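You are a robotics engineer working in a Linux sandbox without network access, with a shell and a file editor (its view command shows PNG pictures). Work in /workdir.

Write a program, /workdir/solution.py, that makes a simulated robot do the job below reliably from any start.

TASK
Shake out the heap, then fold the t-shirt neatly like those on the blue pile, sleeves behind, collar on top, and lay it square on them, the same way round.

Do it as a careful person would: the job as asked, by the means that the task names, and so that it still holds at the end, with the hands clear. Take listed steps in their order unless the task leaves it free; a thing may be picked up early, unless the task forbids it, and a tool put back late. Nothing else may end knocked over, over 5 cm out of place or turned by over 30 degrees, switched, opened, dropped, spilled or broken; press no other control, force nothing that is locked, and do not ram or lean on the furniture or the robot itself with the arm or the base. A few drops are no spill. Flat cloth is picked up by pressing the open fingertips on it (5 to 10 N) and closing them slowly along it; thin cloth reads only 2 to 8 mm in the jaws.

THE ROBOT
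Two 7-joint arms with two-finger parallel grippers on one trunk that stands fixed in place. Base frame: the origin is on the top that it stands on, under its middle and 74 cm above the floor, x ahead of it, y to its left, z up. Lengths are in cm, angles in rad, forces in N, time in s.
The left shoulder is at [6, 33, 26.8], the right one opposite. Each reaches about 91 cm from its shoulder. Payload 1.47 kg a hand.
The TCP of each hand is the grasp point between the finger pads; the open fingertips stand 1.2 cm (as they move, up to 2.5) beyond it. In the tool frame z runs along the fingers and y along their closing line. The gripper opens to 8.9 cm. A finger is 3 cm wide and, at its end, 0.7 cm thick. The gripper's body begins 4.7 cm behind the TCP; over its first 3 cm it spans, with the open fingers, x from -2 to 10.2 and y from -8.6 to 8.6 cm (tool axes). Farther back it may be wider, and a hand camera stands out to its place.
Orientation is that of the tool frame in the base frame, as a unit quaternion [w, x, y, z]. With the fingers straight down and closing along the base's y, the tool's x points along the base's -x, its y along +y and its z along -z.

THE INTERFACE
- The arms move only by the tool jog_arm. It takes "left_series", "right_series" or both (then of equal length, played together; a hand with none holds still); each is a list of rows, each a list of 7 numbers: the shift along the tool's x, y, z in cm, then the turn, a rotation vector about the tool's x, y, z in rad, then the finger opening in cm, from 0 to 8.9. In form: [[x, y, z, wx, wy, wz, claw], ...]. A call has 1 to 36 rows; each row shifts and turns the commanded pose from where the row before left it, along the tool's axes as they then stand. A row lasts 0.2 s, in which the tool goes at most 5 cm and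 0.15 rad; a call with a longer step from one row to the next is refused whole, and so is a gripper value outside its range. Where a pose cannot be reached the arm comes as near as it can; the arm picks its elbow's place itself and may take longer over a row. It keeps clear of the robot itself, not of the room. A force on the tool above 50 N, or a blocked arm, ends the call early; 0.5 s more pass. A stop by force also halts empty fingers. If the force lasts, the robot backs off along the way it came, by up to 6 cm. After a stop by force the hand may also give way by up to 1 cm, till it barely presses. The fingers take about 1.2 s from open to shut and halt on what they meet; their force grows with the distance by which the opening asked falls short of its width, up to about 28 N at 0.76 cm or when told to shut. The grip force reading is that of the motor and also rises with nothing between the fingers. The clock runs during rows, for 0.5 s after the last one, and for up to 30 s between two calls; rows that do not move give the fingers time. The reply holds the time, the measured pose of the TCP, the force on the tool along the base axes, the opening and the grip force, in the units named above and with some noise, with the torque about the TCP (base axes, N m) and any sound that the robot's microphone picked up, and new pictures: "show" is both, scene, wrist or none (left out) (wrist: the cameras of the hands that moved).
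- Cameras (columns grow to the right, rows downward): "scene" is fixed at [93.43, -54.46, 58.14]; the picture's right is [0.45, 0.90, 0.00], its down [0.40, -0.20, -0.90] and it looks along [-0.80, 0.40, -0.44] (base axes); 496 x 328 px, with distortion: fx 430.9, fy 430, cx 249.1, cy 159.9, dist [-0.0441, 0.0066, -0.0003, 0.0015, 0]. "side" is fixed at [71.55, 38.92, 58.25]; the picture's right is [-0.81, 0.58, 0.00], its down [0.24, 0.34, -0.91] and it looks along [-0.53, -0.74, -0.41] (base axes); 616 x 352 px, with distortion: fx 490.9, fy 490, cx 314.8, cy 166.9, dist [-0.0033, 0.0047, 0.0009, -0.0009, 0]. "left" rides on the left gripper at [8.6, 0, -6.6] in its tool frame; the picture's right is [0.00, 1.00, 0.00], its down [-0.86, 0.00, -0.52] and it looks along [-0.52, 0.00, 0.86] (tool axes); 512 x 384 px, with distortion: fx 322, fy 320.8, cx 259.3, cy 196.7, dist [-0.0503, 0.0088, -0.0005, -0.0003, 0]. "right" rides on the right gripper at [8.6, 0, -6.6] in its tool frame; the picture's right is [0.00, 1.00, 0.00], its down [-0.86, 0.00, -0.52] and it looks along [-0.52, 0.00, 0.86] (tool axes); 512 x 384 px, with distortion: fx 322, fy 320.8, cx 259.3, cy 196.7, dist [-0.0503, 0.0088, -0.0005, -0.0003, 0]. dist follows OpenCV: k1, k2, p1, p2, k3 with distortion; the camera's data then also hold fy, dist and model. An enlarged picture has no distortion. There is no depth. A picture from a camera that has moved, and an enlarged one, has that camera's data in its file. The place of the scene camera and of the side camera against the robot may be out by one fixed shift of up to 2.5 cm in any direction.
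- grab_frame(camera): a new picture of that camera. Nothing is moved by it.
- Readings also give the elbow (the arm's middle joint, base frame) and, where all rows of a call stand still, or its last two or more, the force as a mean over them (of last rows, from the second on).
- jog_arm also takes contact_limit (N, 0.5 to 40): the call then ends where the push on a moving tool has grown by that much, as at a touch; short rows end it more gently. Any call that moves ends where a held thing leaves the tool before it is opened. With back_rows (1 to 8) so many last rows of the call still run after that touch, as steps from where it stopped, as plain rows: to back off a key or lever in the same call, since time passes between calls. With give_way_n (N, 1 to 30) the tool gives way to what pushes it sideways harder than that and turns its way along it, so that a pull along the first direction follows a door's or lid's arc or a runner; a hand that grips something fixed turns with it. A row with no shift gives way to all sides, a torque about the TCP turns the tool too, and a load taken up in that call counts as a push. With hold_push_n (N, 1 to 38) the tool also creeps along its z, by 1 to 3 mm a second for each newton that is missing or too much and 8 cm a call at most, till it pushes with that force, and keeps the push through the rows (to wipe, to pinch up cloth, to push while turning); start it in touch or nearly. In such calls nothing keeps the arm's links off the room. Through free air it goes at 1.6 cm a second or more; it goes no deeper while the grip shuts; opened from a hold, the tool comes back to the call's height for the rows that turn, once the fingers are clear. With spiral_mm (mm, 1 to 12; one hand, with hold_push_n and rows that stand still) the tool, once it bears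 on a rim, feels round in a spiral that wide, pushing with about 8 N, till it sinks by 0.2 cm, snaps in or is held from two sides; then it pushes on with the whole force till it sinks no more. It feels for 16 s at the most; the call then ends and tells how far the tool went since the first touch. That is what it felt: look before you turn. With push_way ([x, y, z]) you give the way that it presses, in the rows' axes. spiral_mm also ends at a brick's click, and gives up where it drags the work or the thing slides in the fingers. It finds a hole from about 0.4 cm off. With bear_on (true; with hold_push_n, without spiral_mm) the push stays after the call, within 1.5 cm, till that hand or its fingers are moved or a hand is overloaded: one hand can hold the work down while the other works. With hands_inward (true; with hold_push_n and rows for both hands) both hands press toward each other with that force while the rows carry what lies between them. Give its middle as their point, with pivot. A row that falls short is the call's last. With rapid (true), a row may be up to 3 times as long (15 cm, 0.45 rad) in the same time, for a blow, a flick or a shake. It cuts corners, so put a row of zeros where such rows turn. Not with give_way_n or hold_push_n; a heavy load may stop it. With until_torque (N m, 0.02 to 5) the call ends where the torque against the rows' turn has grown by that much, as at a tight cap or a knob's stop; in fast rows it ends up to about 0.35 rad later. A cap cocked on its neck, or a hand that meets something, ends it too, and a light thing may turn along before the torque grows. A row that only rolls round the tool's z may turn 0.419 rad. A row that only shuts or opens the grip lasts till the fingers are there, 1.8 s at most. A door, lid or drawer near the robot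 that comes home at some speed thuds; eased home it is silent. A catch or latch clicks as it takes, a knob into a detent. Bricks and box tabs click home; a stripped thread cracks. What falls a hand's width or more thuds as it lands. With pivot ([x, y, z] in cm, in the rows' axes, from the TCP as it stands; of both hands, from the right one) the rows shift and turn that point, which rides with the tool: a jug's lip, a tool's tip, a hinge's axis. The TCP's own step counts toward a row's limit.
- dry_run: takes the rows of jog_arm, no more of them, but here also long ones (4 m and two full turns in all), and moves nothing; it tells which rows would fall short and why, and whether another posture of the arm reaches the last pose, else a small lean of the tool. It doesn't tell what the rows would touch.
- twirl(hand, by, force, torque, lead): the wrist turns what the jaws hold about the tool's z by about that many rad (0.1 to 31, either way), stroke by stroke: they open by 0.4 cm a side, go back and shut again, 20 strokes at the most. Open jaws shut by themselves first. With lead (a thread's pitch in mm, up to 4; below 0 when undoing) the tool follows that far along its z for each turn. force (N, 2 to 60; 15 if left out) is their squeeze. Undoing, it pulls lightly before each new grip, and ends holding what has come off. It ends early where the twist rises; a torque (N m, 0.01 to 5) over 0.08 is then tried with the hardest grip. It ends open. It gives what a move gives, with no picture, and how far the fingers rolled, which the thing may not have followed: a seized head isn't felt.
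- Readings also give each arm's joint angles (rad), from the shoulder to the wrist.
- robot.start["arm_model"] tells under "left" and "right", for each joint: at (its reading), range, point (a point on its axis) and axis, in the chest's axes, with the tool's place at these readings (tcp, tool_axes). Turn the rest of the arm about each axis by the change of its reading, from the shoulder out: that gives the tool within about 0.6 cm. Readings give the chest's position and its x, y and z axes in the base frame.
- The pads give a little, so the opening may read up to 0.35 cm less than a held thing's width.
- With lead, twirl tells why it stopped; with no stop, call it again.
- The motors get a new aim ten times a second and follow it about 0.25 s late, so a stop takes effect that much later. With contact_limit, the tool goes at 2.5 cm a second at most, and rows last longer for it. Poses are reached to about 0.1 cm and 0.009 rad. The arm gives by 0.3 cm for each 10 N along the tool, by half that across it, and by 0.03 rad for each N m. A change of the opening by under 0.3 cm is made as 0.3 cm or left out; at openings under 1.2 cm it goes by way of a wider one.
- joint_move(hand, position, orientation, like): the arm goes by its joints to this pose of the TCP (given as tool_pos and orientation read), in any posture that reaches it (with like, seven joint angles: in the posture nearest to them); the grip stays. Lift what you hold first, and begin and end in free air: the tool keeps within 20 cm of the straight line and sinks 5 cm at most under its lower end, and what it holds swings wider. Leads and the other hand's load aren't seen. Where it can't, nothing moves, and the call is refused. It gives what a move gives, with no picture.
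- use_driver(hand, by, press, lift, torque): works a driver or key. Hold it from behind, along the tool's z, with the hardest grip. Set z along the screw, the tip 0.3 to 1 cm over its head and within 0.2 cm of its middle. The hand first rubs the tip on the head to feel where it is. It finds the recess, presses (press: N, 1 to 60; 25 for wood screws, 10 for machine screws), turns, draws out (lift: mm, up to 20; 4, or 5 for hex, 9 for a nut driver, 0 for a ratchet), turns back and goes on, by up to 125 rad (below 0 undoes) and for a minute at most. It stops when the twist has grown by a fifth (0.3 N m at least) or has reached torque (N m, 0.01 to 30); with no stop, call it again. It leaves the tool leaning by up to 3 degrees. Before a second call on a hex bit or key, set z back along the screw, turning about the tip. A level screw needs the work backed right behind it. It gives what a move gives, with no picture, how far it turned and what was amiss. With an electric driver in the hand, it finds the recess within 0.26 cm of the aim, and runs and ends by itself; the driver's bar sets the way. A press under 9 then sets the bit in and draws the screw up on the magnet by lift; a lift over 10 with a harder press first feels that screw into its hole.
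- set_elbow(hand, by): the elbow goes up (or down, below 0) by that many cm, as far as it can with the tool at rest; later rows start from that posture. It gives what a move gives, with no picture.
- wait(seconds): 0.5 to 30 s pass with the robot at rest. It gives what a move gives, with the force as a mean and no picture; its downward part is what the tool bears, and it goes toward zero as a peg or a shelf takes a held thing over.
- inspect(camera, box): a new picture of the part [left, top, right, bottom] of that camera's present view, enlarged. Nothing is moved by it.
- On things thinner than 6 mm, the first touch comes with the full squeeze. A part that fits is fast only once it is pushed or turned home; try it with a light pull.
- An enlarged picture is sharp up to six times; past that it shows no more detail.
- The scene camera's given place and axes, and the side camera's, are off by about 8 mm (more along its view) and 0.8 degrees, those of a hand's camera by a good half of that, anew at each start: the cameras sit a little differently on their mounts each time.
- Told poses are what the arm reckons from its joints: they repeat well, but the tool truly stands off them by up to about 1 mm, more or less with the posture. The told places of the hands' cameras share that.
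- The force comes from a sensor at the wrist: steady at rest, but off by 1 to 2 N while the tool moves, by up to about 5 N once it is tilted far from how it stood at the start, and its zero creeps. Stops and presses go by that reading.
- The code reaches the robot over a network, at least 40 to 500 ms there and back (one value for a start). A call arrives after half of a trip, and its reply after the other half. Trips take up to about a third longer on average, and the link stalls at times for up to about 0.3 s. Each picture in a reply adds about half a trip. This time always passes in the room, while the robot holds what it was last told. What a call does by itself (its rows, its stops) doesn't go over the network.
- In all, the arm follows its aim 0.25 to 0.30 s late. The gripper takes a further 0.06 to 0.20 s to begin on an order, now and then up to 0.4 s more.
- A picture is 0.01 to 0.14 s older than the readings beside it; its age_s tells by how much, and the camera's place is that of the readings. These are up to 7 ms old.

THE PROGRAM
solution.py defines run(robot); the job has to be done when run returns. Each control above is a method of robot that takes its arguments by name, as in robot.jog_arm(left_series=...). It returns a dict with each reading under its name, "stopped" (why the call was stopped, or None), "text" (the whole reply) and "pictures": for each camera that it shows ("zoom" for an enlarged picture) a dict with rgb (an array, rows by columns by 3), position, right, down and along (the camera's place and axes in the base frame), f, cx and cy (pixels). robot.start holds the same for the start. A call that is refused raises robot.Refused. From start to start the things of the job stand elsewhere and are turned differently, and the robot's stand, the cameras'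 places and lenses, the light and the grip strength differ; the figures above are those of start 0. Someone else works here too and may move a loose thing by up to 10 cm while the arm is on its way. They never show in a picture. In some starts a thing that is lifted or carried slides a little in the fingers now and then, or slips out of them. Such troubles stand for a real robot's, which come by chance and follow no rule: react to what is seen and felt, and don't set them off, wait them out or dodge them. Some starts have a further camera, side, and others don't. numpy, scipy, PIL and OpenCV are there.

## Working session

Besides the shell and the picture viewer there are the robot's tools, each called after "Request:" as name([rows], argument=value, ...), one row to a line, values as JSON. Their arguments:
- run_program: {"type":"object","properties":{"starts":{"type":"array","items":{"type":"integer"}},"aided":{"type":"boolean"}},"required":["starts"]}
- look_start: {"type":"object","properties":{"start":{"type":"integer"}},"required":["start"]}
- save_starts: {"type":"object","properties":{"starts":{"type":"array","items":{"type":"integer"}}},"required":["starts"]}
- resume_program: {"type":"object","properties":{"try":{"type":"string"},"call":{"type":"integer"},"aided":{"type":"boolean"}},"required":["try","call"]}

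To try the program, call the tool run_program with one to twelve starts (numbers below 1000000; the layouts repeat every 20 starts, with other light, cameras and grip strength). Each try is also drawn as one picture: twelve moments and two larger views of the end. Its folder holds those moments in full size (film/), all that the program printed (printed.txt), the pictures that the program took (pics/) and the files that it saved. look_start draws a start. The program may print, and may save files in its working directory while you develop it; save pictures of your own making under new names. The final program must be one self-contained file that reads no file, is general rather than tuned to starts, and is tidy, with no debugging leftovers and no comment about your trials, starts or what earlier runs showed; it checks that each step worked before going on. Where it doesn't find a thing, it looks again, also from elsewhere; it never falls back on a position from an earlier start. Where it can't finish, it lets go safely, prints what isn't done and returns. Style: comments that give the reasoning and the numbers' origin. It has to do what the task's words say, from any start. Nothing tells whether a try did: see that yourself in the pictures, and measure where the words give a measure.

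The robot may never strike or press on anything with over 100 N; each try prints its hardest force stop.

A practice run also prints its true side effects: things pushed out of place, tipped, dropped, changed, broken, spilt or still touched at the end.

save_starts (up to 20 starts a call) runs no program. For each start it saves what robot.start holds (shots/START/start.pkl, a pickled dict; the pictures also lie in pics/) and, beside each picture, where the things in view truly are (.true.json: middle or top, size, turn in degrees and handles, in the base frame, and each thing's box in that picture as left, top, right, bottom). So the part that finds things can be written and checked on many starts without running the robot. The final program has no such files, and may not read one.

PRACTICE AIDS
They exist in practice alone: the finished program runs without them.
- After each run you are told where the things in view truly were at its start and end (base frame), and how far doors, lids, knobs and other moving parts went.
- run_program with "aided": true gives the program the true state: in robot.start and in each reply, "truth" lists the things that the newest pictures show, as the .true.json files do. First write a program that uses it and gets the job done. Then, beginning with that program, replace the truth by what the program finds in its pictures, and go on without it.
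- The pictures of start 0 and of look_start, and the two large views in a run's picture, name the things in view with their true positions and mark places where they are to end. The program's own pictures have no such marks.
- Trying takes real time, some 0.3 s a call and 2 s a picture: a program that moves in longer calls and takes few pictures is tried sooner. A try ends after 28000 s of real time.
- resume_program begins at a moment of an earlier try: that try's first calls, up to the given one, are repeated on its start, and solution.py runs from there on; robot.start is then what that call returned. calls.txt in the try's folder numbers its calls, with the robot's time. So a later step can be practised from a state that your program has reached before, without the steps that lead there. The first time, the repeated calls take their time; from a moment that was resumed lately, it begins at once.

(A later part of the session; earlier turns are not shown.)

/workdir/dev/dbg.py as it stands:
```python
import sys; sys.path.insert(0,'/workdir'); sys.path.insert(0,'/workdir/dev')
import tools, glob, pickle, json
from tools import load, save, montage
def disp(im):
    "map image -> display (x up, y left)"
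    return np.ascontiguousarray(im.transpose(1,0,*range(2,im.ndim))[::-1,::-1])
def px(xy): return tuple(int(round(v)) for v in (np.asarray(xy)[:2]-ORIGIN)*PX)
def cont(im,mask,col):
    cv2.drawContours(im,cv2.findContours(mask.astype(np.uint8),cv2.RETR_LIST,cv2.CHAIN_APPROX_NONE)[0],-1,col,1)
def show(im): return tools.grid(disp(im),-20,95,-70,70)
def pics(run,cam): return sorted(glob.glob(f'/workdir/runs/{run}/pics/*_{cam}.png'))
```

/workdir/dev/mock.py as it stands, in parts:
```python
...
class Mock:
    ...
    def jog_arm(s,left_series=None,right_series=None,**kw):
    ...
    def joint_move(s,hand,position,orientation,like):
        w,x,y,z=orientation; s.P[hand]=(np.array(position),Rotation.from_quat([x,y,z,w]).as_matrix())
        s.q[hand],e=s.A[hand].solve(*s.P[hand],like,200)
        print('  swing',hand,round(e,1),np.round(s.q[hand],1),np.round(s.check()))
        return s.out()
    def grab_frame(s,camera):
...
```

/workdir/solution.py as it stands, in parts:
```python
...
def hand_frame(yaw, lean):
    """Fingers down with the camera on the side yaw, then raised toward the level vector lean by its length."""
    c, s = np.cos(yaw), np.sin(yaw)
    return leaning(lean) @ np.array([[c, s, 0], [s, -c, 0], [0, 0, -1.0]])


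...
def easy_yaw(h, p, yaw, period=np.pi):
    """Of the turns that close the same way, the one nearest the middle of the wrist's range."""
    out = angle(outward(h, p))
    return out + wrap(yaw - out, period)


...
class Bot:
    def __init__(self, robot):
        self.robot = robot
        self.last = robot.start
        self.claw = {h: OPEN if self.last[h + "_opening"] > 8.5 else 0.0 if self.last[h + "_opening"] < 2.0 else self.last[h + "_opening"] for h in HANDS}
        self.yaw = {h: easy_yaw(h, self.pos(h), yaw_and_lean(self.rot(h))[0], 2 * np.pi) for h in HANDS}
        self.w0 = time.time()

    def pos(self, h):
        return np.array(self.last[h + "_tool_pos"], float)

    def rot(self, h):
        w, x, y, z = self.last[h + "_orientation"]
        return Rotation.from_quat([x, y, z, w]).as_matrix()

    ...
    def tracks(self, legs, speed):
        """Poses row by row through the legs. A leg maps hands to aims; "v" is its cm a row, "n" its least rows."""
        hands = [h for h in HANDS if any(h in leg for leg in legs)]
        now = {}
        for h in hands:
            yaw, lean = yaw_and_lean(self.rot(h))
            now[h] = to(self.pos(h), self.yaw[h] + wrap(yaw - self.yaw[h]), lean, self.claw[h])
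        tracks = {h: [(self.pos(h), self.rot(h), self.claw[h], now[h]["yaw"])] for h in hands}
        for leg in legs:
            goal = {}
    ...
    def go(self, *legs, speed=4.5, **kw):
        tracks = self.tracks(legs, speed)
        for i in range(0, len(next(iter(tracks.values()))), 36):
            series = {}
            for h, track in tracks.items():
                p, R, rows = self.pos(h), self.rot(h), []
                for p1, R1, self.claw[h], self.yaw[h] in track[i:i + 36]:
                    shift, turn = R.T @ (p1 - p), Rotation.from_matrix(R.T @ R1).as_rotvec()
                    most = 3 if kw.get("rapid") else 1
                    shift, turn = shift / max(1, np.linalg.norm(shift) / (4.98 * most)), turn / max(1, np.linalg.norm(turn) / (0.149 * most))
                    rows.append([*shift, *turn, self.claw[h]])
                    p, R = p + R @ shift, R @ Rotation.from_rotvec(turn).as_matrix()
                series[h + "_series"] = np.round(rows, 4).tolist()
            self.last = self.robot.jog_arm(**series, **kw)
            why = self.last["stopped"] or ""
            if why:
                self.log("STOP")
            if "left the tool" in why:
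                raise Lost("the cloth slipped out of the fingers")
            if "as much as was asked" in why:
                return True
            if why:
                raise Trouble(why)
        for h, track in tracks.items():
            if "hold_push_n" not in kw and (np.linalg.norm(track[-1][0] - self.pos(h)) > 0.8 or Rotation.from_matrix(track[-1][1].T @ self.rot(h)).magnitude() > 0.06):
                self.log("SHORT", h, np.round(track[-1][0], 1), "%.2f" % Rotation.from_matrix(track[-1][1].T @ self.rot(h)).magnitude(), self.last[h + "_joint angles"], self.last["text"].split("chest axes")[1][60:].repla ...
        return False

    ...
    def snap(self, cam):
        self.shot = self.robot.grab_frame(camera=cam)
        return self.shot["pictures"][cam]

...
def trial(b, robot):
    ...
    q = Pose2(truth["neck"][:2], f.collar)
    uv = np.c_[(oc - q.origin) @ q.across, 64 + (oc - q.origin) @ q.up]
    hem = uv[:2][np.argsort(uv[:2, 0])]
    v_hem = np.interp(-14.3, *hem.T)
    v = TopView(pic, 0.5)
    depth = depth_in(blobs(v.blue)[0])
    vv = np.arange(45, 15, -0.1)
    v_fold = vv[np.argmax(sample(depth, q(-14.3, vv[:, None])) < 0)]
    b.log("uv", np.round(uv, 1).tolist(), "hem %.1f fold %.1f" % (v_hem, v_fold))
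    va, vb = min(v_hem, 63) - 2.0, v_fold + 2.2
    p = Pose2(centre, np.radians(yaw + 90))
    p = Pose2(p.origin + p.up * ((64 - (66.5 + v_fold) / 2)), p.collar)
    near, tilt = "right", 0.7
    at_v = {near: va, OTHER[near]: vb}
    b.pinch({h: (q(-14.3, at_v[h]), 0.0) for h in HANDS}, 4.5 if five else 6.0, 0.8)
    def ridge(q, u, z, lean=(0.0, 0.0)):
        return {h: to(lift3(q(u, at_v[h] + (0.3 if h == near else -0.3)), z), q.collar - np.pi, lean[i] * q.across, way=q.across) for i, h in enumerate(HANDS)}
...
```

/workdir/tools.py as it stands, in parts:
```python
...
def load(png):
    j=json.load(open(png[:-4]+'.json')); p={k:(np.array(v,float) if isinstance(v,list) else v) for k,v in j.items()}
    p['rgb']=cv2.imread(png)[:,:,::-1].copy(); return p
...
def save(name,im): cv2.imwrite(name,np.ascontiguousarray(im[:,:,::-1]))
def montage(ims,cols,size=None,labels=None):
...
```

View /workdir/v/o.jpg

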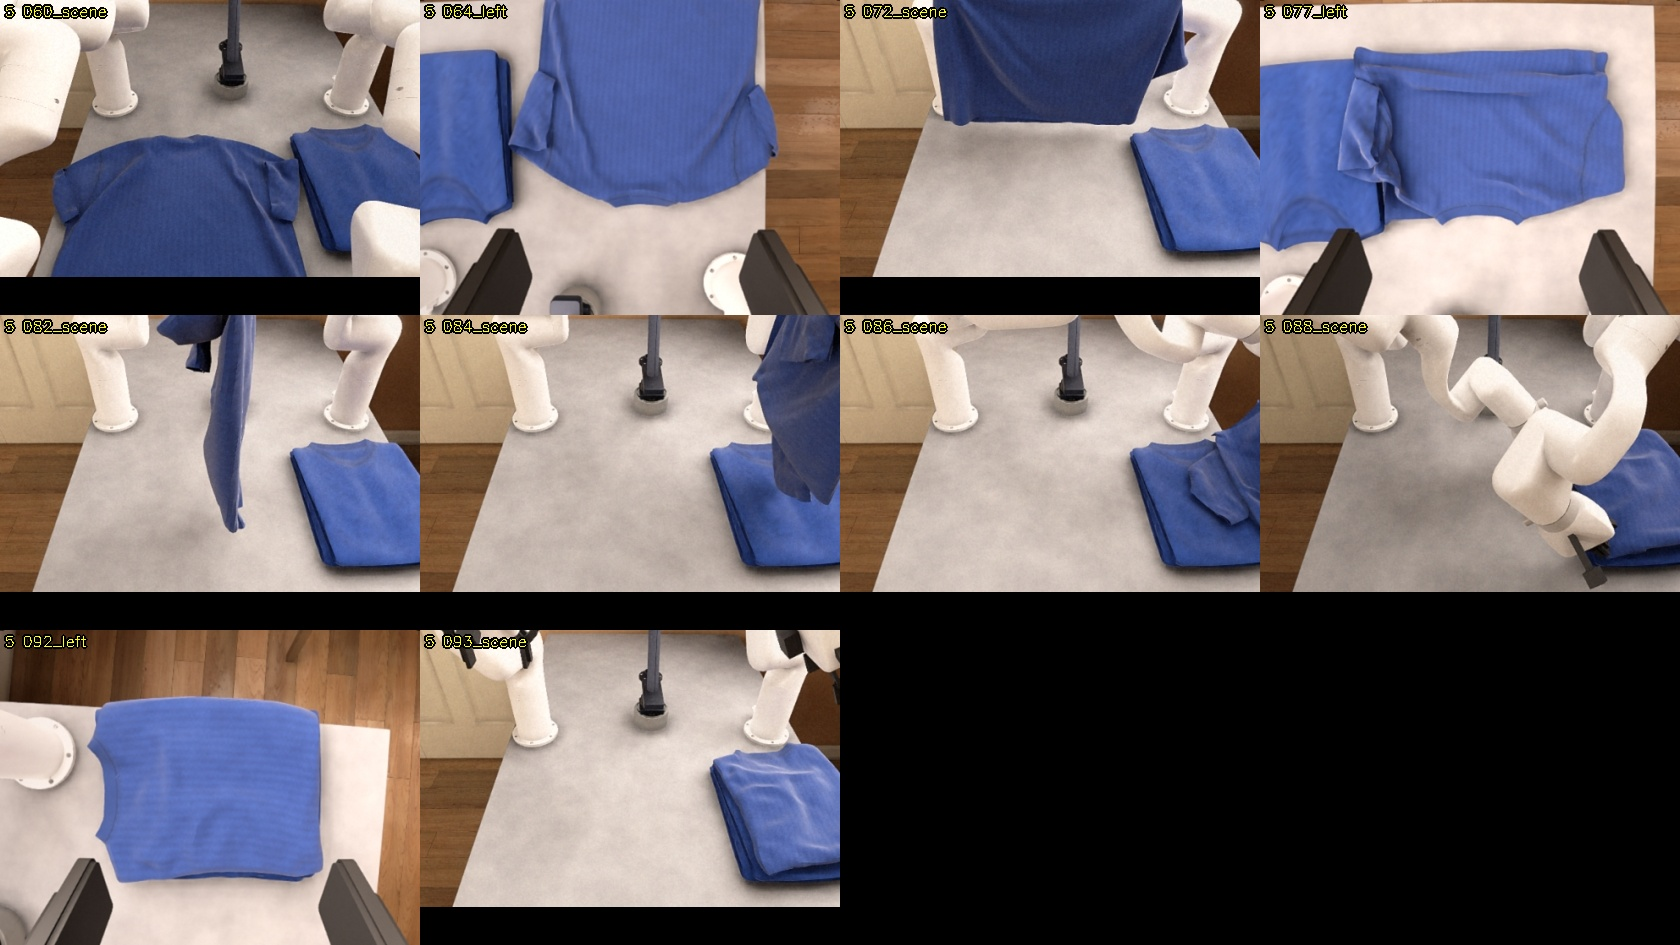

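```bash
mkdir -p /workdir/dev/m && cd /workdir/dev/m && cat > 1_move.py <<'E'
import numpy as np
import cv2
from scipy import ndimage
from scipy.spatial.transform import Rotation

HANDS = ("left", "right")
SIDE = {"left": 1, "right": -1}
OTHER = {"left": "right", "right": "left"}
SHOULDER = {"left": np.array([6.0, 33.0, 26.8]), "right": np.array([6.0, -33.0, 26.8])}
ELBOW_UP = [0.3, -0.2, 0.0, 1.6, 0.0, 1.3, 0.0]
UP = np.array([0.0, 0.0, 1.0])
OPEN = 8.9
CAM_AT = np.array([8.6, 0.0, -6.6])
CAM_TILT = np.arctan2(0.52, 0.86)


class Trouble(Exception):
    """A step did not work; the job goes back to an earlier one."""


def say(*words):
    print(*words)


def unit(v):
    v = np.asarray(v, float)
    return v / (np.linalg.norm(v) + 1e-12)


def heading(a):
    return np.stack([np.cos(a), np.sin(a)], -1)


def angle(v):
    return float(np.arctan2(v[1], v[0]))


def wrap(a, period=2 * np.pi):
    return (a + period / 2) % period - period / 2


def lift3(xy, z):
    xy = np.asarray(xy, float)[..., :2]
    return np.concatenate([xy, np.broadcast_to(np.asarray(z, float)[..., None], xy.shape[:-1] + (1,))], -1)


def distance(h, p):
    return np.linalg.norm(np.asarray(p, float)[..., :2] - SHOULDER[h][:2], axis=-1)


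def outward(h, p):
    return angle(np.asarray(p, float)[:2] - SHOULDER[h][:2])


def leaning(lean):
    return Rotation.from_rotvec([lean[1], -lean[0], 0.0]).as_matrix()


def hand_frame(yaw, lean):
    """Fingers down with the camera on the side yaw, then raised toward the level vector lean by its length."""
    c, s = np.cos(yaw), np.sin(yaw)
    return leaning(lean) @ np.array([[c, s, 0], [s, -c, 0], [0, 0, -1.0]])


def yaw_and_lean(R):
    lean = unit(R[:2, 2]) * np.arccos(np.clip(-R[2, 2], -1, 1))
    return angle(leaning(lean).T @ R[:, 0]), lean


def reaching(h, p, lean, way=None):
    """The lean, with as much more (outward, or along way) as brings the wrist within the arm's length."""
    out = heading(outward(h, p))
    way = out if way is None else unit(out + 2 * (out @ way) * way)
    leans = lean + np.arange(0, 1.9, 0.01)[:, None] * way
    turns = Rotation.from_rotvec(np.c_[leans[:, 1], -leans[:, 0], np.zeros(len(leans))])
    far = np.linalg.norm(p + turns.apply(24.7 * UP - 7.6 * lift3(out, 0.0)) - SHOULDER[h], axis=1)
    return leans[np.argmax(far <= max(60.0, far.min()))]


def easy_yaw(h, p, yaw, period=np.pi):
    """Of the turns that close the same way, the one nearest the middle of the wrist's range."""
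    return outward(h, p) + wrap(yaw - outward(h, p), period)


def tip_reach(opening):
    return 1.2 + np.sqrt(5.5 ** 2 - (3.55 - (OPEN - opening) / 2) ** 2) - 4.2


def to(p=None, yaw=None, lean=None, claw=None, way=None):
    return dict(p=None if p is None else np.asarray(p, float), yaw=yaw, claw=claw, way=way,
                lean=None if lean is None else np.asarray(lean, float))


def eye_at(eye, yaw, back=0.0):
    lean = (CAM_TILT - back) * heading(yaw)
    return to(np.asarray(eye, float) - hand_frame(yaw, lean) @ CAM_AT, yaw, lean, OPEN)


class Arms:
    def __init__(self, robot):
        self.robot = robot
        self.last = robot.start
        self.claw = {h: 0.0 if self.last[h + "_opening"] < 2.0 else min(OPEN, self.last[h + "_opening"]) for h in HANDS}
        self.yaw = {h: easy_yaw(h, self.pos(h), yaw_and_lean(self.rot(h))[0], 2 * np.pi) for h in HANDS}

    def pos(self, h):
        return np.array(self.last[h + "_tool_pos"], float)

    def rot(self, h):
        w, x, y, z = self.last[h + "_orientation"]
        return Rotation.from_quat([x, y, z, w]).as_matrix()

    def span(self):
        return float(np.linalg.norm(self.pos("left") - self.pos("right")))

    def holds(self, h):
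        return self.claw[h] == 0.0 and self.last[h + "_opening"] > 0.1

    def tracks(self, legs):
        """Poses row by row through the legs. A leg maps hands to aims; "v" is its cm a row, "n" its least rows."""
        hands = [h for h in HANDS if any(h in leg for leg in legs)]
        now = {}
        for h in hands:
            yaw, lean = yaw_and_lean(self.rot(h))
            now[h] = to(self.pos(h), self.yaw[h] + wrap(yaw - self.yaw[h]), lean, self.claw[h])
        tracks = {h: [(self.pos(h), self.rot(h), self.claw[h], now[h]["yaw"])] for h in hands}
        for leg in legs:
            goal = {}
            for h in hands:
                aim = leg.get(h, to())
                goal[h] = {k: now[h][k] if v is None else v for k, v in aim.items()}
                if aim["p"] is not None:
                    goal[h]["lean"] = reaching(h, aim["p"], np.zeros(2) if aim["lean"] is None else aim["lean"], aim["way"])
                    goal[h]["way"] = aim["way"]
            v = leg.get("v", 4.5)
            n = max([leg.get("n", 1)] + [int(np.ceil(np.linalg.norm(goal[h]["p"] - now[h]["p"]) / v - 1e-6)) for h in hands])
            while True:
                part, turn = {}, 0.0
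                for h in hands:
                    a, b = now[h], goal[h]
                    part[h], last = [], tracks[h][-1][1]
                    for k in np.arange(1, n + 1) / n:
                        p, yaw, lean = (a[key] + k * (b[key] - a[key]) for key in ("p", "yaw", "lean"))
                        if k < 1 and np.any(a["p"] != b["p"]):
                            lean = reaching(h, p, lean, b["way"])
                        R = hand_frame(yaw, lean)
                        turn = max(turn, Rotation.from_matrix(last.T @ R).magnitude())
                        part[h].append((p, R, b["claw"], yaw))
                        last = R
                if turn < (0.4 if v > 5 else 0.135) or n > 80:
                    break
                n += 1 + n // 10
            for h in hands:
                tracks[h] += part[h]
            now = goal
        return {h: t[1:] for h, t in tracks.items()}

    def go(self, *legs, **how):
        """Plays the legs. True if a contact_limit ended them."""
        tracks = self.tracks(legs)
        held = [h for h in HANDS if self.holds(h)]
        most = 3 if how.get("rapid") else 1
        for i in range(0, len(next(iter(tracks.values()))), 36):
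            series = {}
            for h, track in tracks.items():
                p, R, rows = self.pos(h), self.rot(h), []
                for p1, R1, self.claw[h], self.yaw[h] in track[i:i + 36]:
                    shift, turn = R.T @ (p1 - p), Rotation.from_matrix(R.T @ R1).as_rotvec()
                    shift = shift / max(1, np.linalg.norm(shift) / (4.98 * most))
                    turn = turn / max(1, np.linalg.norm(turn) / (0.149 * most))
                    rows.append([*shift, *turn, self.claw[h]])
                    p, R = p + R @ shift, R @ Rotation.from_rotvec(turn).as_matrix()
                series[h + "_series"] = np.round(rows, 4).tolist()
            self.last = self.robot.jog_arm(**series, **how)
            why = self.last["stopped"] or ""
            if why:
                for h in tracks:
                    self.yaw[h] = easy_yaw(h, self.pos(h), yaw_and_lean(self.rot(h))[0], 2 * np.pi)
            if "left the tool" in why or any(self.claw[h] == 0.0 and not self.holds(h) for h in held):
                raise Trouble("the cloth slipped out of the fingers")
            if "as much as was asked" in why:
                return True
            if why:
                raise Trouble(why)
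        for h, track in tracks.items():
            if "hold_push_n" not in how and np.linalg.norm(track[-1][0] - self.pos(h)) > 3.0:
                raise Trouble("the %s arm fell short of its aim" % h)
        return False

    def swing(self, h, aim):
        x, y, z, w = Rotation.from_matrix(hand_frame(aim["yaw"], aim["lean"])).as_quat()
        self.last = self.robot.joint_move(hand=h, position=aim["p"].tolist(),
                                          orientation=[float(w), float(x), float(y), float(z)], like=ELBOW_UP)
        self.yaw[h] = aim["yaw"]

    def snap(self, h):
        return self.robot.grab_frame(camera=h)["pictures"][h]

    def stretch(self, most, force=2.7):
        d = unit(self.pos("left") - self.pos("right")) * (most - self.span()) / 2
        self.go({**{h: to(self.pos(h) + SIDE[h] * d) for h in HANDS}, "v": 0.5}, contact_limit=force)
        return self.span()

    def shake(self, hands, way):
        here = {h: (self.pos(h), yaw_and_lean(self.rot(h))[1]) for h in hands}
        legs = []
        for shift in (way, 0.0, way, 0.0):
            legs += [{**{h: to(p + shift, lean=lean) for h, (p, lean) in here.items()}, "v": 14}, {"n": 1}]
        self.go(*legs, rapid=True)

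    def release(self, hands):
        self.go({h: to(claw=4.0) for h in hands},
                {**{h: to(self.pos(h) + max(4.0, min(12.0, 60 - self.pos(h)[2])) * UP) for h in hands}, "v": 3.5})
E
cat > 2_see.py <<'E'


PX = 4.0
ORIGIN = np.array([-20.0, -70.0])
GRID = np.stack(np.meshgrid(ORIGIN[0] + np.arange(460) / PX, ORIGIN[1] + np.arange(560) / PX), -1)


def project(pic, P):
    d = np.asarray(P, float) - pic["position"]
    depth = np.maximum(d @ pic["along"], 1e-3)
    x, y = np.clip(d @ pic["right"] / depth, -1.6, 1.6), np.clip(d @ pic["down"] / depth, -1.6, 1.6)
    k1, k2, p1, p2, k3 = pic.get("dist", np.zeros(5))
    r2 = x * x + y * y
    g = 1 + r2 * (k1 + r2 * (k2 + r2 * k3))
    return np.stack([pic["cx"] + pic["f"] * (x * g + 2 * p1 * x * y + p2 * (r2 + 2 * x * x)),
                     pic["cy"] + pic.get("fy", pic["f"]) * (y * g + p1 * (r2 + 2 * y * y) + 2 * p2 * x * y)], -1)


def disc(radius):
    n = 2 * int(round(radius * PX)) + 1
    return cv2.getStructuringElement(cv2.MORPH_ELLIPSE, (n, n))


def opened(mask, radius):
    return cv2.morphologyEx(mask.astype(np.uint8), cv2.MORPH_OPEN, disc(radius)) > 0


def grown(mask, radius):
    return cv2.dilate(mask.astype(np.uint8), disc(radius)) > 0


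def depth_in(mask):
    """Signed distance to the mask's border in cm, positive inside."""
    m = mask.astype(np.uint8)
    return (cv2.distanceTransform(m, cv2.DIST_L2, 5) - cv2.distanceTransform(1 - m, cv2.DIST_L2, 5)) / PX


def sample(field, xy):
    ij = (np.asarray(xy, float)[..., :2] - ORIGIN) * PX
    values = ndimage.map_coordinates(field.astype(np.float32), ij.reshape(-1, 2).T[::-1], order=1, mode="nearest")
    return values.reshape(ij.shape[:-1])


def blobs(mask, least=20.0):
    n, lab, stats, _ = cv2.connectedComponentsWithStats(mask.astype(np.uint8))
    order = sorted(range(1, n), key=lambda i: -stats[i, 4])
    return [ndimage.binary_fill_holes(lab == i) for i in order if stats[i, 4] >= least * PX * PX]


def outline(mask):
    found, _ = cv2.findContours(mask.astype(np.uint8), cv2.RETR_EXTERNAL, cv2.CHAIN_APPROX_NONE)
    return max(found, key=cv2.contourArea)[:, 0] / PX + ORIGIN


def hull(points):
    mask = np.zeros(GRID.shape[:2], np.uint8)
    corners = cv2.convexHull(np.asarray(points, np.float32))[:, 0]
    cv2.fillPoly(mask, [np.round((corners - ORIGIN) * PX * 16).astype(np.int32)], 1, shift=4)
    return mask > 0


class TopView:
    """A hand camera's picture redrawn as seen straight from above, for things at height z."""

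    def __init__(self, pic, z):
        self.pic, self.z = pic, z
        rgb = pic["rgb"]
        c = cv2.GaussianBlur(rgb.astype(np.float32), (0, 0), 0.7)
        clear = np.ones(rgb.shape[:2], np.uint8)
        for side in (1, -1):
            box = np.array([(x, side * y, z) for x in (-1.5, 1.5) for y in (4.45, 7.0) for z in (-3.5, 1.2)]) - CAM_AT
            ahead = box @ [-np.sin(CAM_TILT), 0, np.cos(CAM_TILT)]
            below = box @ [-np.cos(CAM_TILT), 0, -np.sin(CAM_TILT)]
            finger = np.c_[pic["cx"] + pic["f"] * box[:, 1] / ahead, pic["cy"] + pic["f"] * below / ahead]
            cv2.fillConvexPoly(clear, cv2.convexHull(finger.astype(np.int32)), 0)
        clear = cv2.erode(clear, np.ones((29, 29), np.uint8))
        uv = project(pic, lift3(GRID, z)).astype(np.float32)
        self.rgb, self.tint, clear = (cv2.remap(im, uv[..., 0], uv[..., 1], cv2.INTER_LINEAR) for im in
                                      (rgb, (c[..., 2] - c[..., 0]) / (c.sum(-1) + 30), clear.astype(np.float32)))
        self.seen = clear > 0.99
        self.blue = (self.tint > 0.11) & self.seen

    def shown_at(self, xy, z):
        """Where a point at another height appears in this view."""
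        eye = self.pic["position"]
        return eye[:2] + (xy - eye[:2]) * (eye[2] - self.z) / (eye[2] - z)


def table_top(views):
    """The table: pale and colourless, or covered with blue cloth, where the floor is brown."""
    pale = np.any([v.seen & ((v.tint > -0.085) & (v.rgb.max(-1) > 110) | v.blue) for v in views], 0)
    floor = np.any([v.seen & (v.tint < -0.11) for v in views], 0)
    tops = blobs(opened(pale & ~floor, 1.5), 1000)
    if not tops:
        raise Trouble("the table is not in view")
    return hull(outline(tops[0]))


def tip_way(mask, tip):
    return unit(tip - GRID[mask & (np.linalg.norm(GRID - tip, axis=-1) < 6)].mean(0))


def tips(mask):
    """The points of the outline that stick out of the cloth's bulk, the farthest first."""
    bulk = opened(mask, min(6.0, 0.7 * depth_in(mask).max()))
    edge = outline(mask)
    out = -sample(depth_in(bulk), edge)
    peaks = np.flatnonzero(out == ndimage.maximum_filter1d(out, int(12 * PX), mode="wrap"))
    return edge[peaks[np.argsort(-out[peaks])]]
E
cat > 3_plan.py <<'E'


NECK = 64.0
FOLD = 30.3
HALF = 14.2
LAYER = 1.95
SPREAD_TOP = [(0, 64.3), (5, 64.6), (9, 63.4), (11, 63.1), (14, 62.0), (17, 60.7), (20, 59.0)]
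FOLDED_TOP = [(0, 64.4), (4, 64.8), (7.3, 66.2), (9, 65.0), (11, 64.3), (14, 63.4), (17, 62.3), (20, 61.1)]


def top_edge(shape, half):
    u = np.arange(-half, half + 0.1, 0.5)
    return np.c_[u, np.interp(np.abs(u), *np.transpose(shape))]


def edge(a, b):
    return np.linspace(a, b, int(np.hypot(*np.subtract(a, b))) + 1)


PILE = np.vstack([top_edge(FOLDED_TOP, 13.0), edge((13.85, 62), (13.85, 32)), edge((12, 30.8), (-12, 30.8)),
                  edge((-13.85, 32), (-13.85, 62))])


class Place:
    """Where the shirt's pattern lies: the back of its neck, and the way from hem to collar. It may hold many at once."""

    def __init__(self, neck, collar):
        self.neck, self.collar = np.asarray(neck, float), collar
        self.up = heading(collar)
        self.across = heading(collar - np.pi / 2)

    def __call__(self, u, v):
        return self.neck + u * self.across + (v - NECK) * self.up

    def of(self, points):
        return np.array([self(u, v) for u, v in points])

    def beyond(self, u, s):
        return self(u, NECK - s)


def best_place(cost, xs, ys, collars):
    x, y, a = np.meshgrid(xs, ys, collars, indexing="ij")
    places = Place(np.c_[x.ravel(), y.ravel()], a.ravel())
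    costs = cost(places)
    i = np.argmin(costs)
    return Place(places.neck[i], places.collar[i]), float(costs[i])


def fit(mask, unsure, points, guess, play=10.0, turn=0.3):
    """The place near guess at which the pattern's points lie best on the mask's border, and their mean miss."""
    miss = np.where(unsure, 0.7, np.minimum(np.abs(depth_in(mask)), 2.0))
    steps = np.linspace(-1, 1, 21)
    for scale in (1.0, 0.15):
        guess, cost = best_place(lambda q: sample(miss, q.of(points)).mean(0), guess.neck[0] + scale * play * steps,
                                 guess.neck[1] + scale * play * steps, guess.collar + scale * turn * steps)
    return guess, cost


def short(have, want):
    return np.maximum(want - have, 0.0) ** 2


class Desk:
    """The table and the pile on it, and the best place on it for each step."""

    def __init__(self, table, pile, top):
        stands = np.linalg.norm(GRID, axis=-1) < 5.5
        for h in HANDS:
            stands |= distance(h, GRID) < 7.0
        self.table, self.pile, self.top = table, pile, top
        self.inside = depth_in(table)
        self.off_stands = -depth_in(stands)
        self.off_pile = -depth_in(hull(pile.of(PILE)))
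        self.free = np.minimum(np.minimum(self.off_pile, self.inside + 0.5), self.off_stands - 3.0)
        self.level = np.maximum(self.free, -self.off_pile)

    def floor(self, p, margin=0.0):
        return self.top if sample(self.off_pile, p) < margin else 0.0

    def pile_in(self, view):
        rim = self.pile.of(PILE)
        return grown(hull(np.vstack([view.shown_at(rim, 0.0), view.shown_at(rim, self.top)])), 1.5)

    def bare(self, p, room):
        return short(sample(self.free, p), room)

    def borne(self, p):
        return 0.3 * short(sample(self.inside, p), 0.0) + short(sample(self.off_stands, p), 2.0)

    @staticmethod
    def low(h, p, least=24.0, most=67.0):
        return (short(distance(h, p), least) + short(most, distance(h, p))
                + short(np.linalg.norm(p, axis=-1), 22.0) + short(p[..., 0], 16.0))

    @staticmethod
    def high(h, p, least=24.0, most=62.0):
        return 0.3 * (short(distance(h, p), least) + short(most, distance(h, p)) + short(p[..., 0], 15.0)
                      + (h == "left") * short(np.maximum(16.0, p[..., 0] - 18.0), p[..., 1]))

    @staticmethod
    def choose(cost, middle=180, most=40):
        def total(q):
            return cost(q) + 0.002 * (np.degrees(q.collar) - middle) ** 2
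        return best_place(total, np.arange(10, 56.0), np.arange(-45, 21.0),
                          np.radians(np.arange(middle - most, middle + most + 1, 4)))[0]

    def for_tip(self, holder):
        def cost(q):
            return (self.bare(q.beyond(0, 0), 16.0) + self.bare(q.beyond(0, 14), 8.0) + self.borne(q.beyond(0, 30))
                    + self.low(OTHER[holder], q.beyond(0, 0), 30, 58) + short(q.neck[:, 0], 32.0)
                    + self.high(holder, q.beyond(0, -4), 28, 56) + self.high(holder, q.beyond(0, 28), 30))
        return self.choose(cost, 180 + 90 * SIDE[holder], 32)

    def for_flap(self, hands):
        def cost(q):
            taker = min(hands, key=lambda h: abs(hands[h]))
            return (self.bare(q.neck, 9.0) + self.low(taker, q.neck, 28, 60) + self.borne(q.beyond(0.3 * hands[taker], 20))
                    + sum(self.high(h, q.beyond(u, -4)) + self.low(h, q.beyond(u, 19), 24, 72) for h, u in hands.items())
                    + 0.02 * q.neck[:, 0])
        return self.choose(cost)

    def for_hem(self, span):
        def cost(q):
            c = self.borne(q.beyond(0, 30)) + 0.02 * q.neck[:, 0]
            for h, s in SIDE.items():
                c = c + self.bare(q.beyond(s * 21, 2), 7.0) + self.low(h, q.beyond(s * 21, 2), 24)
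                c = c + 0.3 * self.high(h, q.beyond(s * span / 2, -3), 20) + self.borne(q.beyond(s * 21, 26))
            return c
        return self.choose(cost)

    def for_spread(self):
        def cost(q):
            c = self.borne(q(0, 68)) + 0.02 * q.neck[:, 0]
            for h, s in SIDE.items():
                c = c + short(sample(self.level, q(s * 20, FOLD)), 6.0) + self.low(h, q(s * 20, FOLD), 24, 68)
                c = c + 0.3 * self.bare(q(s * 16, 61), 4.0) + self.borne(q(s * 24, 45)) + self.borne(q(s * 27, 55))
                c = c + self.high(h, q(s * 22, 66), 13) + 0.1 * short(84.0, distance(h, q(s * 22, 14)))
            return c
        return self.choose(cost)

    def for_cross_fold(self, near):
        def cost(q):
            a, b = q(-HALF, 56), q(-HALF, FOLD + 2)
            c = self.bare(a, 8.0) + self.bare(b, 8.0) + self.low(near, a, 26) + self.low(OTHER[near], b, 26)
            c = c + self.bare(q(-20, FOLD), 3.0) + self.bare(q(0, FOLD), 3.0) + self.bare(q(14, 63), 3.0) + self.borne(q(0, 68))
            for h, s in SIDE.items():
                c = c + self.high(h, q(s * 21, 66), 20) + self.low(h, q(s * 21, FOLD - 3), 24, 70)
                c = c + self.borne(q(s * 24, 60)) + self.borne(q(s * 24, FOLD)) + 0.3 * self.borne(q(s * 33, 52))
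            return c + 0.002 * np.degrees(wrap(q.collar - self.pile.collar)) ** 2
        return self.choose(cost)
E
cat > 4_job.py <<'E'


PINCH = 4.5
LOOKOUT = {"right": eye_at([44, -30, 66], 0.0), "left": eye_at([44, 12, 62], 1.2)}
ASIDE = {"right": eye_at([40, -52, 52], 0.3), "left": to([48, 26, 38], 0.0, claw=OPEN)}


class Job(Arms):
    def __init__(self, robot):
        super().__init__(robot)
        self.desk = None
        self.at_hem = {h: False for h in HANDS}
        self.missed_flaps = 0

    def look(self, h, at, height, yaw=None, z=0.3):
        yaw = outward(h, at) if yaw is None else easy_yaw(h, at, yaw, 2 * np.pi)
        ahead = max(0.0, 38.0 - distance(h, at))
        self.go({h: eye_at(lift3(at + ahead * heading(yaw), height), yaw, np.arctan2(ahead, height))})
        return TopView(self.snap(h), z)

    def overview(self):
        for h, aim in LOOKOUT.items():
            self.swing(h, aim)
        if min(self.claw.values()) < 8.5:
            self.go({h: to(claw=OPEN) for h in HANDS})
        return [TopView(self.snap(h), 1.5) for h in HANDS]

    def survey(self):
        views = self.overview()
        table = table_top(views)
        found = []
        for mask in blobs((views[0].blue | views[1].blue) & grown(table, 8.0), 600):
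            middle = GRID[mask].mean(0)
            long_way = np.linalg.eigh(np.cov(GRID[mask].T))[1][:, 1]
            for up in (long_way, -long_way):
                found.append(fit(mask, np.zeros_like(mask), PILE, Place(middle + 16 * up, angle(up)), 5.0, 0.5))
        if not found:
            raise Trouble("the pile is not in view")
        pile = min(found, key=lambda f: f[1])[0]
        view = self.look("left", pile(0, 48), 52, 0.0)
        fits = []
        for top in LAYER * np.arange(1, 5):
            close, side = TopView(view.pic, top), TopView(views[1].pic, top)
            for turn in (0, np.pi):
                guess = Place(pile(0, NECK if turn == 0 else 32), pile.collar + turn)
                place, miss = fit(close.blue, ~close.seen, PILE, guess, 4.0, 0.15)
                rim = place.of(PILE)
                fits.append((miss, top, place))
        miss, top, pile = min(fits, key=lambda f: f[0])
        say("pile", np.round(pile(0, 49), 1), round(np.degrees(pile.collar) - 90, 1), top, np.round([f[0] for f in fits], 2))
        self.desk = Desk(table, pile, top)
        return views

    def shirt_in(self, view):
        parts = blobs(opened(view.blue & ~self.desk.pile_in(view), 0.3), 15)
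        return np.any(parts, 0) if parts else np.zeros_like(view.blue)

    def pinch(self, spots, thick=0.4):
        """spots: hand -> (place, yaw). True if each of these hands then holds cloth."""
        reach = tip_reach(PINCH) + thick
        above = self.desk.top + reach + 1.0
        self.go({h: to(lift3(p, above + 9), yaw, claw=PINCH) for h, (p, yaw) in spots.items()},
                {**{h: to(lift3(p, above)) for h, (p, _) in spots.items()}, "v": 3})
        self.go({**{h: to(lift3(p, self.desk.floor(p) + reach + 0.2)) for h, (p, _) in spots.items()}, "v": 0.5}, contact_limit=6)
        self.go(*[{h: to(claw=o) for h in spots} for o in (3.6, 2.8, 2.0, 1.3, 0.0)], hold_push_n=6)
        missed = [h for h in spots if not self.holds(h)]
        if missed:
            self.release(list(spots))
        return not missed

    def level_spot(self, cloth, wish):
        good = GRID[(depth_in(cloth) > 1.2) & (self.desk.level > 3.5)]
        far = np.linalg.norm(good - wish, axis=1)
        if not len(good) or far.min() > 8:
            raise Trouble("no level place to pinch the cloth")
        return good[np.argmin(far)]

    def find_corner(self, h, near, out, within):
        for height in (44, 56):
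            view = self.look(h, near, height, z=0.7)
            cloth = self.shirt_in(view)
            away = np.linalg.norm(GRID - near, axis=-1)
            points = GRID[cloth & (away < within)]
            if len(points) < 100:
                continue
            tip = points[np.argmax(points @ out)]
            if np.linalg.norm(tip - near) < within - 1 and sample(depth_in(view.seen), tip) > 1.5:
                return tip, cloth
        return None, None

    def take_corner(self, h, near, out, within, yaw=None):
        for inset in (2.2, 3.2):
            tip, cloth = self.find_corner(h, near, out, within)
            if tip is None:
                return False
            way = tip_way(cloth, tip) if yaw is None else 1.3 * out
            spot = self.level_spot(cloth, tip - inset * way)
            say("corner", h, np.round(near, 1), np.round(tip, 1), np.round(spot, 1))
            if self.pinch({h: (spot, easy_yaw(h, spot, angle(way) if yaw is None else yaw))}):
                return True
        raise Trouble("the fingers did not catch the cloth")

    def take_from_table(self, views):
        cloth = blobs(np.any([self.shirt_in(v) for v in views], 0) & grown(self.desk.table, 4.0), 60)
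        if not cloth:
            raise Trouble("the t-shirt is not in view")
        middle = GRID[cloth[0]].mean(0)
        tip = self.best_tip(cloth[0])
        h = "left" if distance("left", tip) < 73.5 else "right"
        self.go({OTHER[h]: ASIDE[OTHER[h]]})
        view = self.look(h, 0.6 * tip + 0.4 * middle, 52, z=1.2)
        cloth = blobs(self.shirt_in(view) & grown(self.desk.table, 4.0), 60)
        if not cloth:
            raise Trouble("the t-shirt is not in view")
        tip = self.best_tip(cloth[0], view)
        way = tip_way(cloth[0], tip)
        spot = self.level_spot(cloth[0], tip - 2.0 * way)
        say("heap tip", h, np.round(tip, 1), np.round(spot, 1))
        if not self.pinch({h: (spot, outward(h, spot) + np.clip(wrap(angle(way) - outward(h, spot)), -2.4, 2.4))}):
            raise Trouble("the fingers did not catch the cloth")
        self.at_hem[h] = False
        self.go({h: to(lift3((spot + GRID[cloth[0]].mean(0)) / 2, 25))})
        if h == "right":
            self.hand_over(h)

    def best_tip(self, cloth, view=None):
        for tip in tips(cloth):
            spot = tip - 2.0 * tip_way(cloth, tip)
            if (sample(self.desk.level, spot) > 1.5 and min(self.desk.low(h, spot, 22, 72) for h in HANDS) < 4
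                    and (view is None or sample(depth_in(view.seen), tip) > 1.5)):
                return tip
        raise Trouble("no part of the t-shirt lies where it can be pinched")

    def hang(self, h, at):
        here = self.pos(h)
        self.go({OTHER[h]: ASIDE[OTHER[h]], h: to(lift3((here[:2] + at) / 2, max(here[2], 55)), outward(h, at))},
                {h: to(lift3(at, 88))})
        self.shake([h], -12 * UP)

    def hand_over(self, h):
        q = self.desk.for_tip(h)
        self.hang(h, q.beyond(0, 18))
        self.go({h: to(lift3(q.beyond(0, 20), 30))}, {h: to(lift3(q.beyond(0, -3), self.desk.top + 4)), "v": 3})
        self.release([h])
        self.go({h: ASIDE[h]})
        self.at_hem[OTHER[h]] = self.at_hem[h]
        if not self.take_corner(OTHER[h], q.neck, q.up, 15):
            raise Trouble("the corner that was laid down is not in view")

    def pair(self, q, hands, s, z, turn_with=None):
        aims = {}
        for h, u in hands.items():
            p = q.beyond(u, s)
            yaw = self.yaw[h] + (wrap(outward(h, p) - outward(h, self.pos(h))) if turn_with is None else wrap(q.collar - turn_with.collar))
            aims[h] = to(lift3(p, z), yaw, way=q.up)
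        return aims

    def hold_out(self, q, middle, z, least, most, turn_with=None):
        self.go({h: to(lift3(self.pos(h), max(self.pos(h)[2], 26))) for h in HANDS},
                self.pair(q, {h: middle + SIDE[h] * least / 2 for h in HANDS}, 6, z, turn_with))
        span = self.stretch(most)
        say("span %.1f" % span)
        return span

    def take_lowest(self, h):
        q = self.desk.for_tip(h)
        self.hang(h, q.beyond(0, 4))
        self.go({h: to(lift3(q.beyond(0, -4), 82))})
        for s, z in ((28, 52), (36, 32)):
            self.go({h: to(lift3(q.beyond(0, s), z)), "v": 3.5})
            if self.take_corner(OTHER[h], q.beyond(0, s - 29), q.up, 19):
                return
        raise Trouble("the lowest corner is not in view")

    def flap_place(self, hem_hand, span):
        hands = {hem_hand: SIDE[hem_hand] * 27.5, OTHER[hem_hand]: -SIDE[hem_hand] * (span - 28.5)}
        return self.desk.for_flap(hands), hands

    def hold_diagonal(self):
        for _ in range(3):
            h = "left" if self.holds("left") else "right"
            self.take_lowest(h)
            q, hands = self.flap_place(h if self.at_hem[h] else OTHER[h], 78.0)
            span = self.hold_out(q, sum(hands.values()) / 2, 56, 50, 86)
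            self.at_hem[OTHER[h]] = not self.at_hem[h] and span > 64
            if span > 73:
                return span
            self.release([h])
        raise Trouble("no two opposite corners were caught")

    def take_other_sleeve(self, span):
        h = "left" if self.at_hem["left"] else "right"
        q, hands = self.flap_place(h, span)
        self.shake(HANDS, lift3(-8 * q.up, -6))
        self.go(self.pair(q, hands, -4, 52), {"n": 4}, {**self.pair(q, hands, -4, 46), "v": 3},
                {**self.pair(q, hands, 18, 25), "v": 3.5},
                {**self.pair(q, {h: 0.3 * hands[h], OTHER[h]: 0.72 * hands[OTHER[h]]}, 20, 16), "v": 3.5})
        self.release([h])
        if not self.take_corner(h, q.neck, q.up, 13):
            self.missed_flaps += 1
            self.at_hem[OTHER[h]] = self.missed_flaps % 2 == 0
            raise Trouble("the other sleeve did not come to lie apart")
        self.at_hem[h] = False

    def take_hem(self):
        q = self.desk.for_hem(66.0)
        span = self.hold_out(q, 0, 64, 46, 76)
        if not 58 < span < 73:
            raise Trouble("the hands do not hold the two sleeves")
        self.shake(HANDS, lift3(-8 * q.up, -6))
        hands = {h: SIDE[h] * (span - 1) / 2 for h in HANDS}
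        self.go(self.pair(q, hands, -3, 61), {"n": 4}, {**self.pair(q, hands, -3, 57), "v": 2},
                {**self.pair(q, hands, 27, 29), "v": 3.5}, {**self.pair(q, {h: SIDE[h] * 22 for h in HANDS}, 27, 15), "v": 3.5})
        for h in ("right", "left"):
            self.release([h])
            if not self.take_corner(h, q.beyond(SIDE[h] * 22, 0), unit(q.up + SIDE[h] * q.across), 15, q.collar - np.pi / 2):
                raise Trouble("the hem does not lie flat")
            self.at_hem[h] = True
        return q

    def spread(self, hem):
        q = self.desk.for_spread()
        span = self.hold_out(Place(q.beyond(0, 10), q.collar), 0, 70, min(self.span(), 36), 52, hem)
        if not 34 < span < 51:
            raise Trouble("the hands do not hold the hem")
        self.shake(HANDS, lift3(-8 * q.up, -4))
        hands = {h: SIDE[h] * (span - 1) / 2 for h in HANDS}
        end = max(s for s in range(40, 60) if s == 40 or all(distance(h, q.beyond(u, s)) < 84 for h, u in hands.items()))
        self.go({**self.pair(q, hands, -2, 68, q), "v": 2.5}, {"n": 5}, {**self.pair(q, hands, -2, 63.5, q), "v": 2},
                {**self.pair(q, hands, 3, 58.5, q), "v": 2}, {**self.pair(q, hands, end, max(11, 65 - end), q), "v": 3.5},
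                {**self.pair(q, hands, end, 11, q), "v": 2.5})
        return q

    def take_middle(self, q):
        points = np.vstack([top_edge(SPREAD_TOP, 20.0), edge((23, 38), (23, 26)), edge((-23, 38), (-23, 26))])
        for h in HANDS:
            self.release([h])
            for _ in range(2):
                view = self.look(h, q(SIDE[h] * 3, 48), 54, q.collar - np.pi)
                cloth = self.shirt_in(view)
                q, miss = fit(cloth, self.unsure(view), points, q)
                say("spread", h, np.round(q.neck, 1), round(np.degrees(q.collar), 1), round(miss, 2))
                if miss > 1.0:
                    raise Trouble("the t-shirt does not lie spread out")
                spots = [q(SIDE[h] * u, FOLD) for u in (20.5, 20, 21, 19.5, 21.5, 19, 18, 17, 16, 15)]
                spots = [p for p in spots if sample(self.desk.level, p) > 3.5]
                if not spots:
                    raise Trouble("no level place to pinch the middle")
                spot = spots[0] + 0.25 * self.desk.floor(spots[0]) * q.up
                if self.pinch({h: (spot, easy_yaw(h, spot, q.collar - np.pi / 2))}):
                    break
            else:
                raise Trouble("the fingers did not catch the cloth")
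            self.at_hem[h] = False
        return q

    def unsure(self, view):
        return self.desk.pile_in(view) | ~view.seen | grown(~view.seen, 1.0) | (self.desk.inside < 1.5)

    def near_hand(self):
        return "right" if sample(self.desk.off_pile, self.desk.pile.neck) < 9 and self.desk.pile.up[1] < 0.35 else "left"

    def cross_fold(self, lying):
        q = self.desk.for_cross_fold(self.near_hand())
        hands = {h: (self.pos(h)[:2] - lying.neck) @ lying.across for h in HANDS}
        self.go({**self.pair(lying, hands, NECK - FOLD, 16, lying), "v": 3}, self.pair(lying, hands, NECK - FOLD - 8, 42, lying))
        more = self.stretch(self.span() + 4, 1.5) - (hands["left"] - hands["right"]) - 0.6
        hands = {h: u + SIDE[h] * more / 2 for h, u in hands.items()}
        end = {}
        for h, aim in self.pair(q, hands, 36.5, 0, lying).items():
            end[h] = dict(aim, p=lift3(aim["p"], self.desk.floor(aim["p"], 4.0) + 3.4))
        self.go({**self.pair(q, hands, -3, 42, lying), "v": 2.5}, {"n": 6}, {**self.pair(q, hands, -3, 36, lying), "v": 2},
                {**self.pair(q, hands, 2, 31.5, lying), "v": 2}, {**self.pair(q, hands, 30, self.desk.top + 4, lying), "v": 3})
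        self.go({**end, "v": 0.5}, contact_limit=6)
        self.release(HANDS)
        return q

    def check_pile(self, q):
        desk = self.desk
        view = self.look("left", desk.pile(0, 48), 52, 0.0, desk.top)
        shirt = grown(hull(q.of([(u, v) for u in (-37, 37) for v in (FOLD - 4, 68)])), 1.0)
        pile, miss = fit(view.blue, shirt | grown(~view.seen, 1.0), PILE, desk.pile, 11.0)
        say("pile again", np.round(pile(0, 49), 1), round(np.degrees(pile.collar) - 90, 1), round(miss, 2))
        if np.linalg.norm(pile.of(PILE) - desk.pile.of(PILE), axis=1).max() > 2.0:
            self.desk = Desk(desk.table, pile, desk.top)

    def take_side(self, q):
        near = self.near_hand()
        self.go({"right": ASIDE["right"]})
        self.check_pile(q)
        for _ in range(2):
            view = self.look("left", q(0, 48), 52, 0.0, 0.5)
            cloth = self.shirt_in(view)
            q, miss = fit(cloth, self.unsure(view), np.vstack([top_edge(FOLDED_TOP, 18.0), edge((-18, FOLD), (18, FOLD))]), q)
            v = np.arange(40, 20, -0.1)
            fold = v[np.argmax(sample(depth_in(cloth), q(-HALF, v[:, None])) < 0)]
            say("crossed", np.round(q.neck, 1), round(np.degrees(q.collar), 1), round(miss, 2), "fold %.1f" % fold)
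            if miss > 1.0 or abs(fold - FOLD) > 4:
                raise Trouble("the cross fold is not neat")
            grips = {near: 56.5, OTHER[near]: fold + 2.2}
            if self.pinch({h: (q(-HALF, v), easy_yaw(h, q(-HALF, v), q.collar - np.pi, 2 * np.pi)) for h, v in grips.items()}, 0.8):
                return q, grips
        raise Trouble("the fingers did not catch the cloth")

    def lay_on_pile(self, lying, grips):
        near, pile, top = self.near_hand(), self.desk.pile, self.desk.top

        def ridge(q, u, z, lean=(0.0, 0.0), v=4.5):
            aims = {h: to(lift3(q(u, grips[h] + 0.5 + (0.3 if h == near else -0.3)), z), wrap(q.collar - np.pi),
                          lean[i] * q.across, way=q.across) for i, h in enumerate(HANDS)}
            return {**aims, "v": v}
        under = near == "right"
        self.go(ridge(lying, -12, 12, v=2.5), ridge(lying, 0, 35, v=3.5), ridge(lying, 0, 57),
                ridge(pile, -7.5, top + 53, (0, 0.6 * under), 3.5), {"n": 6})
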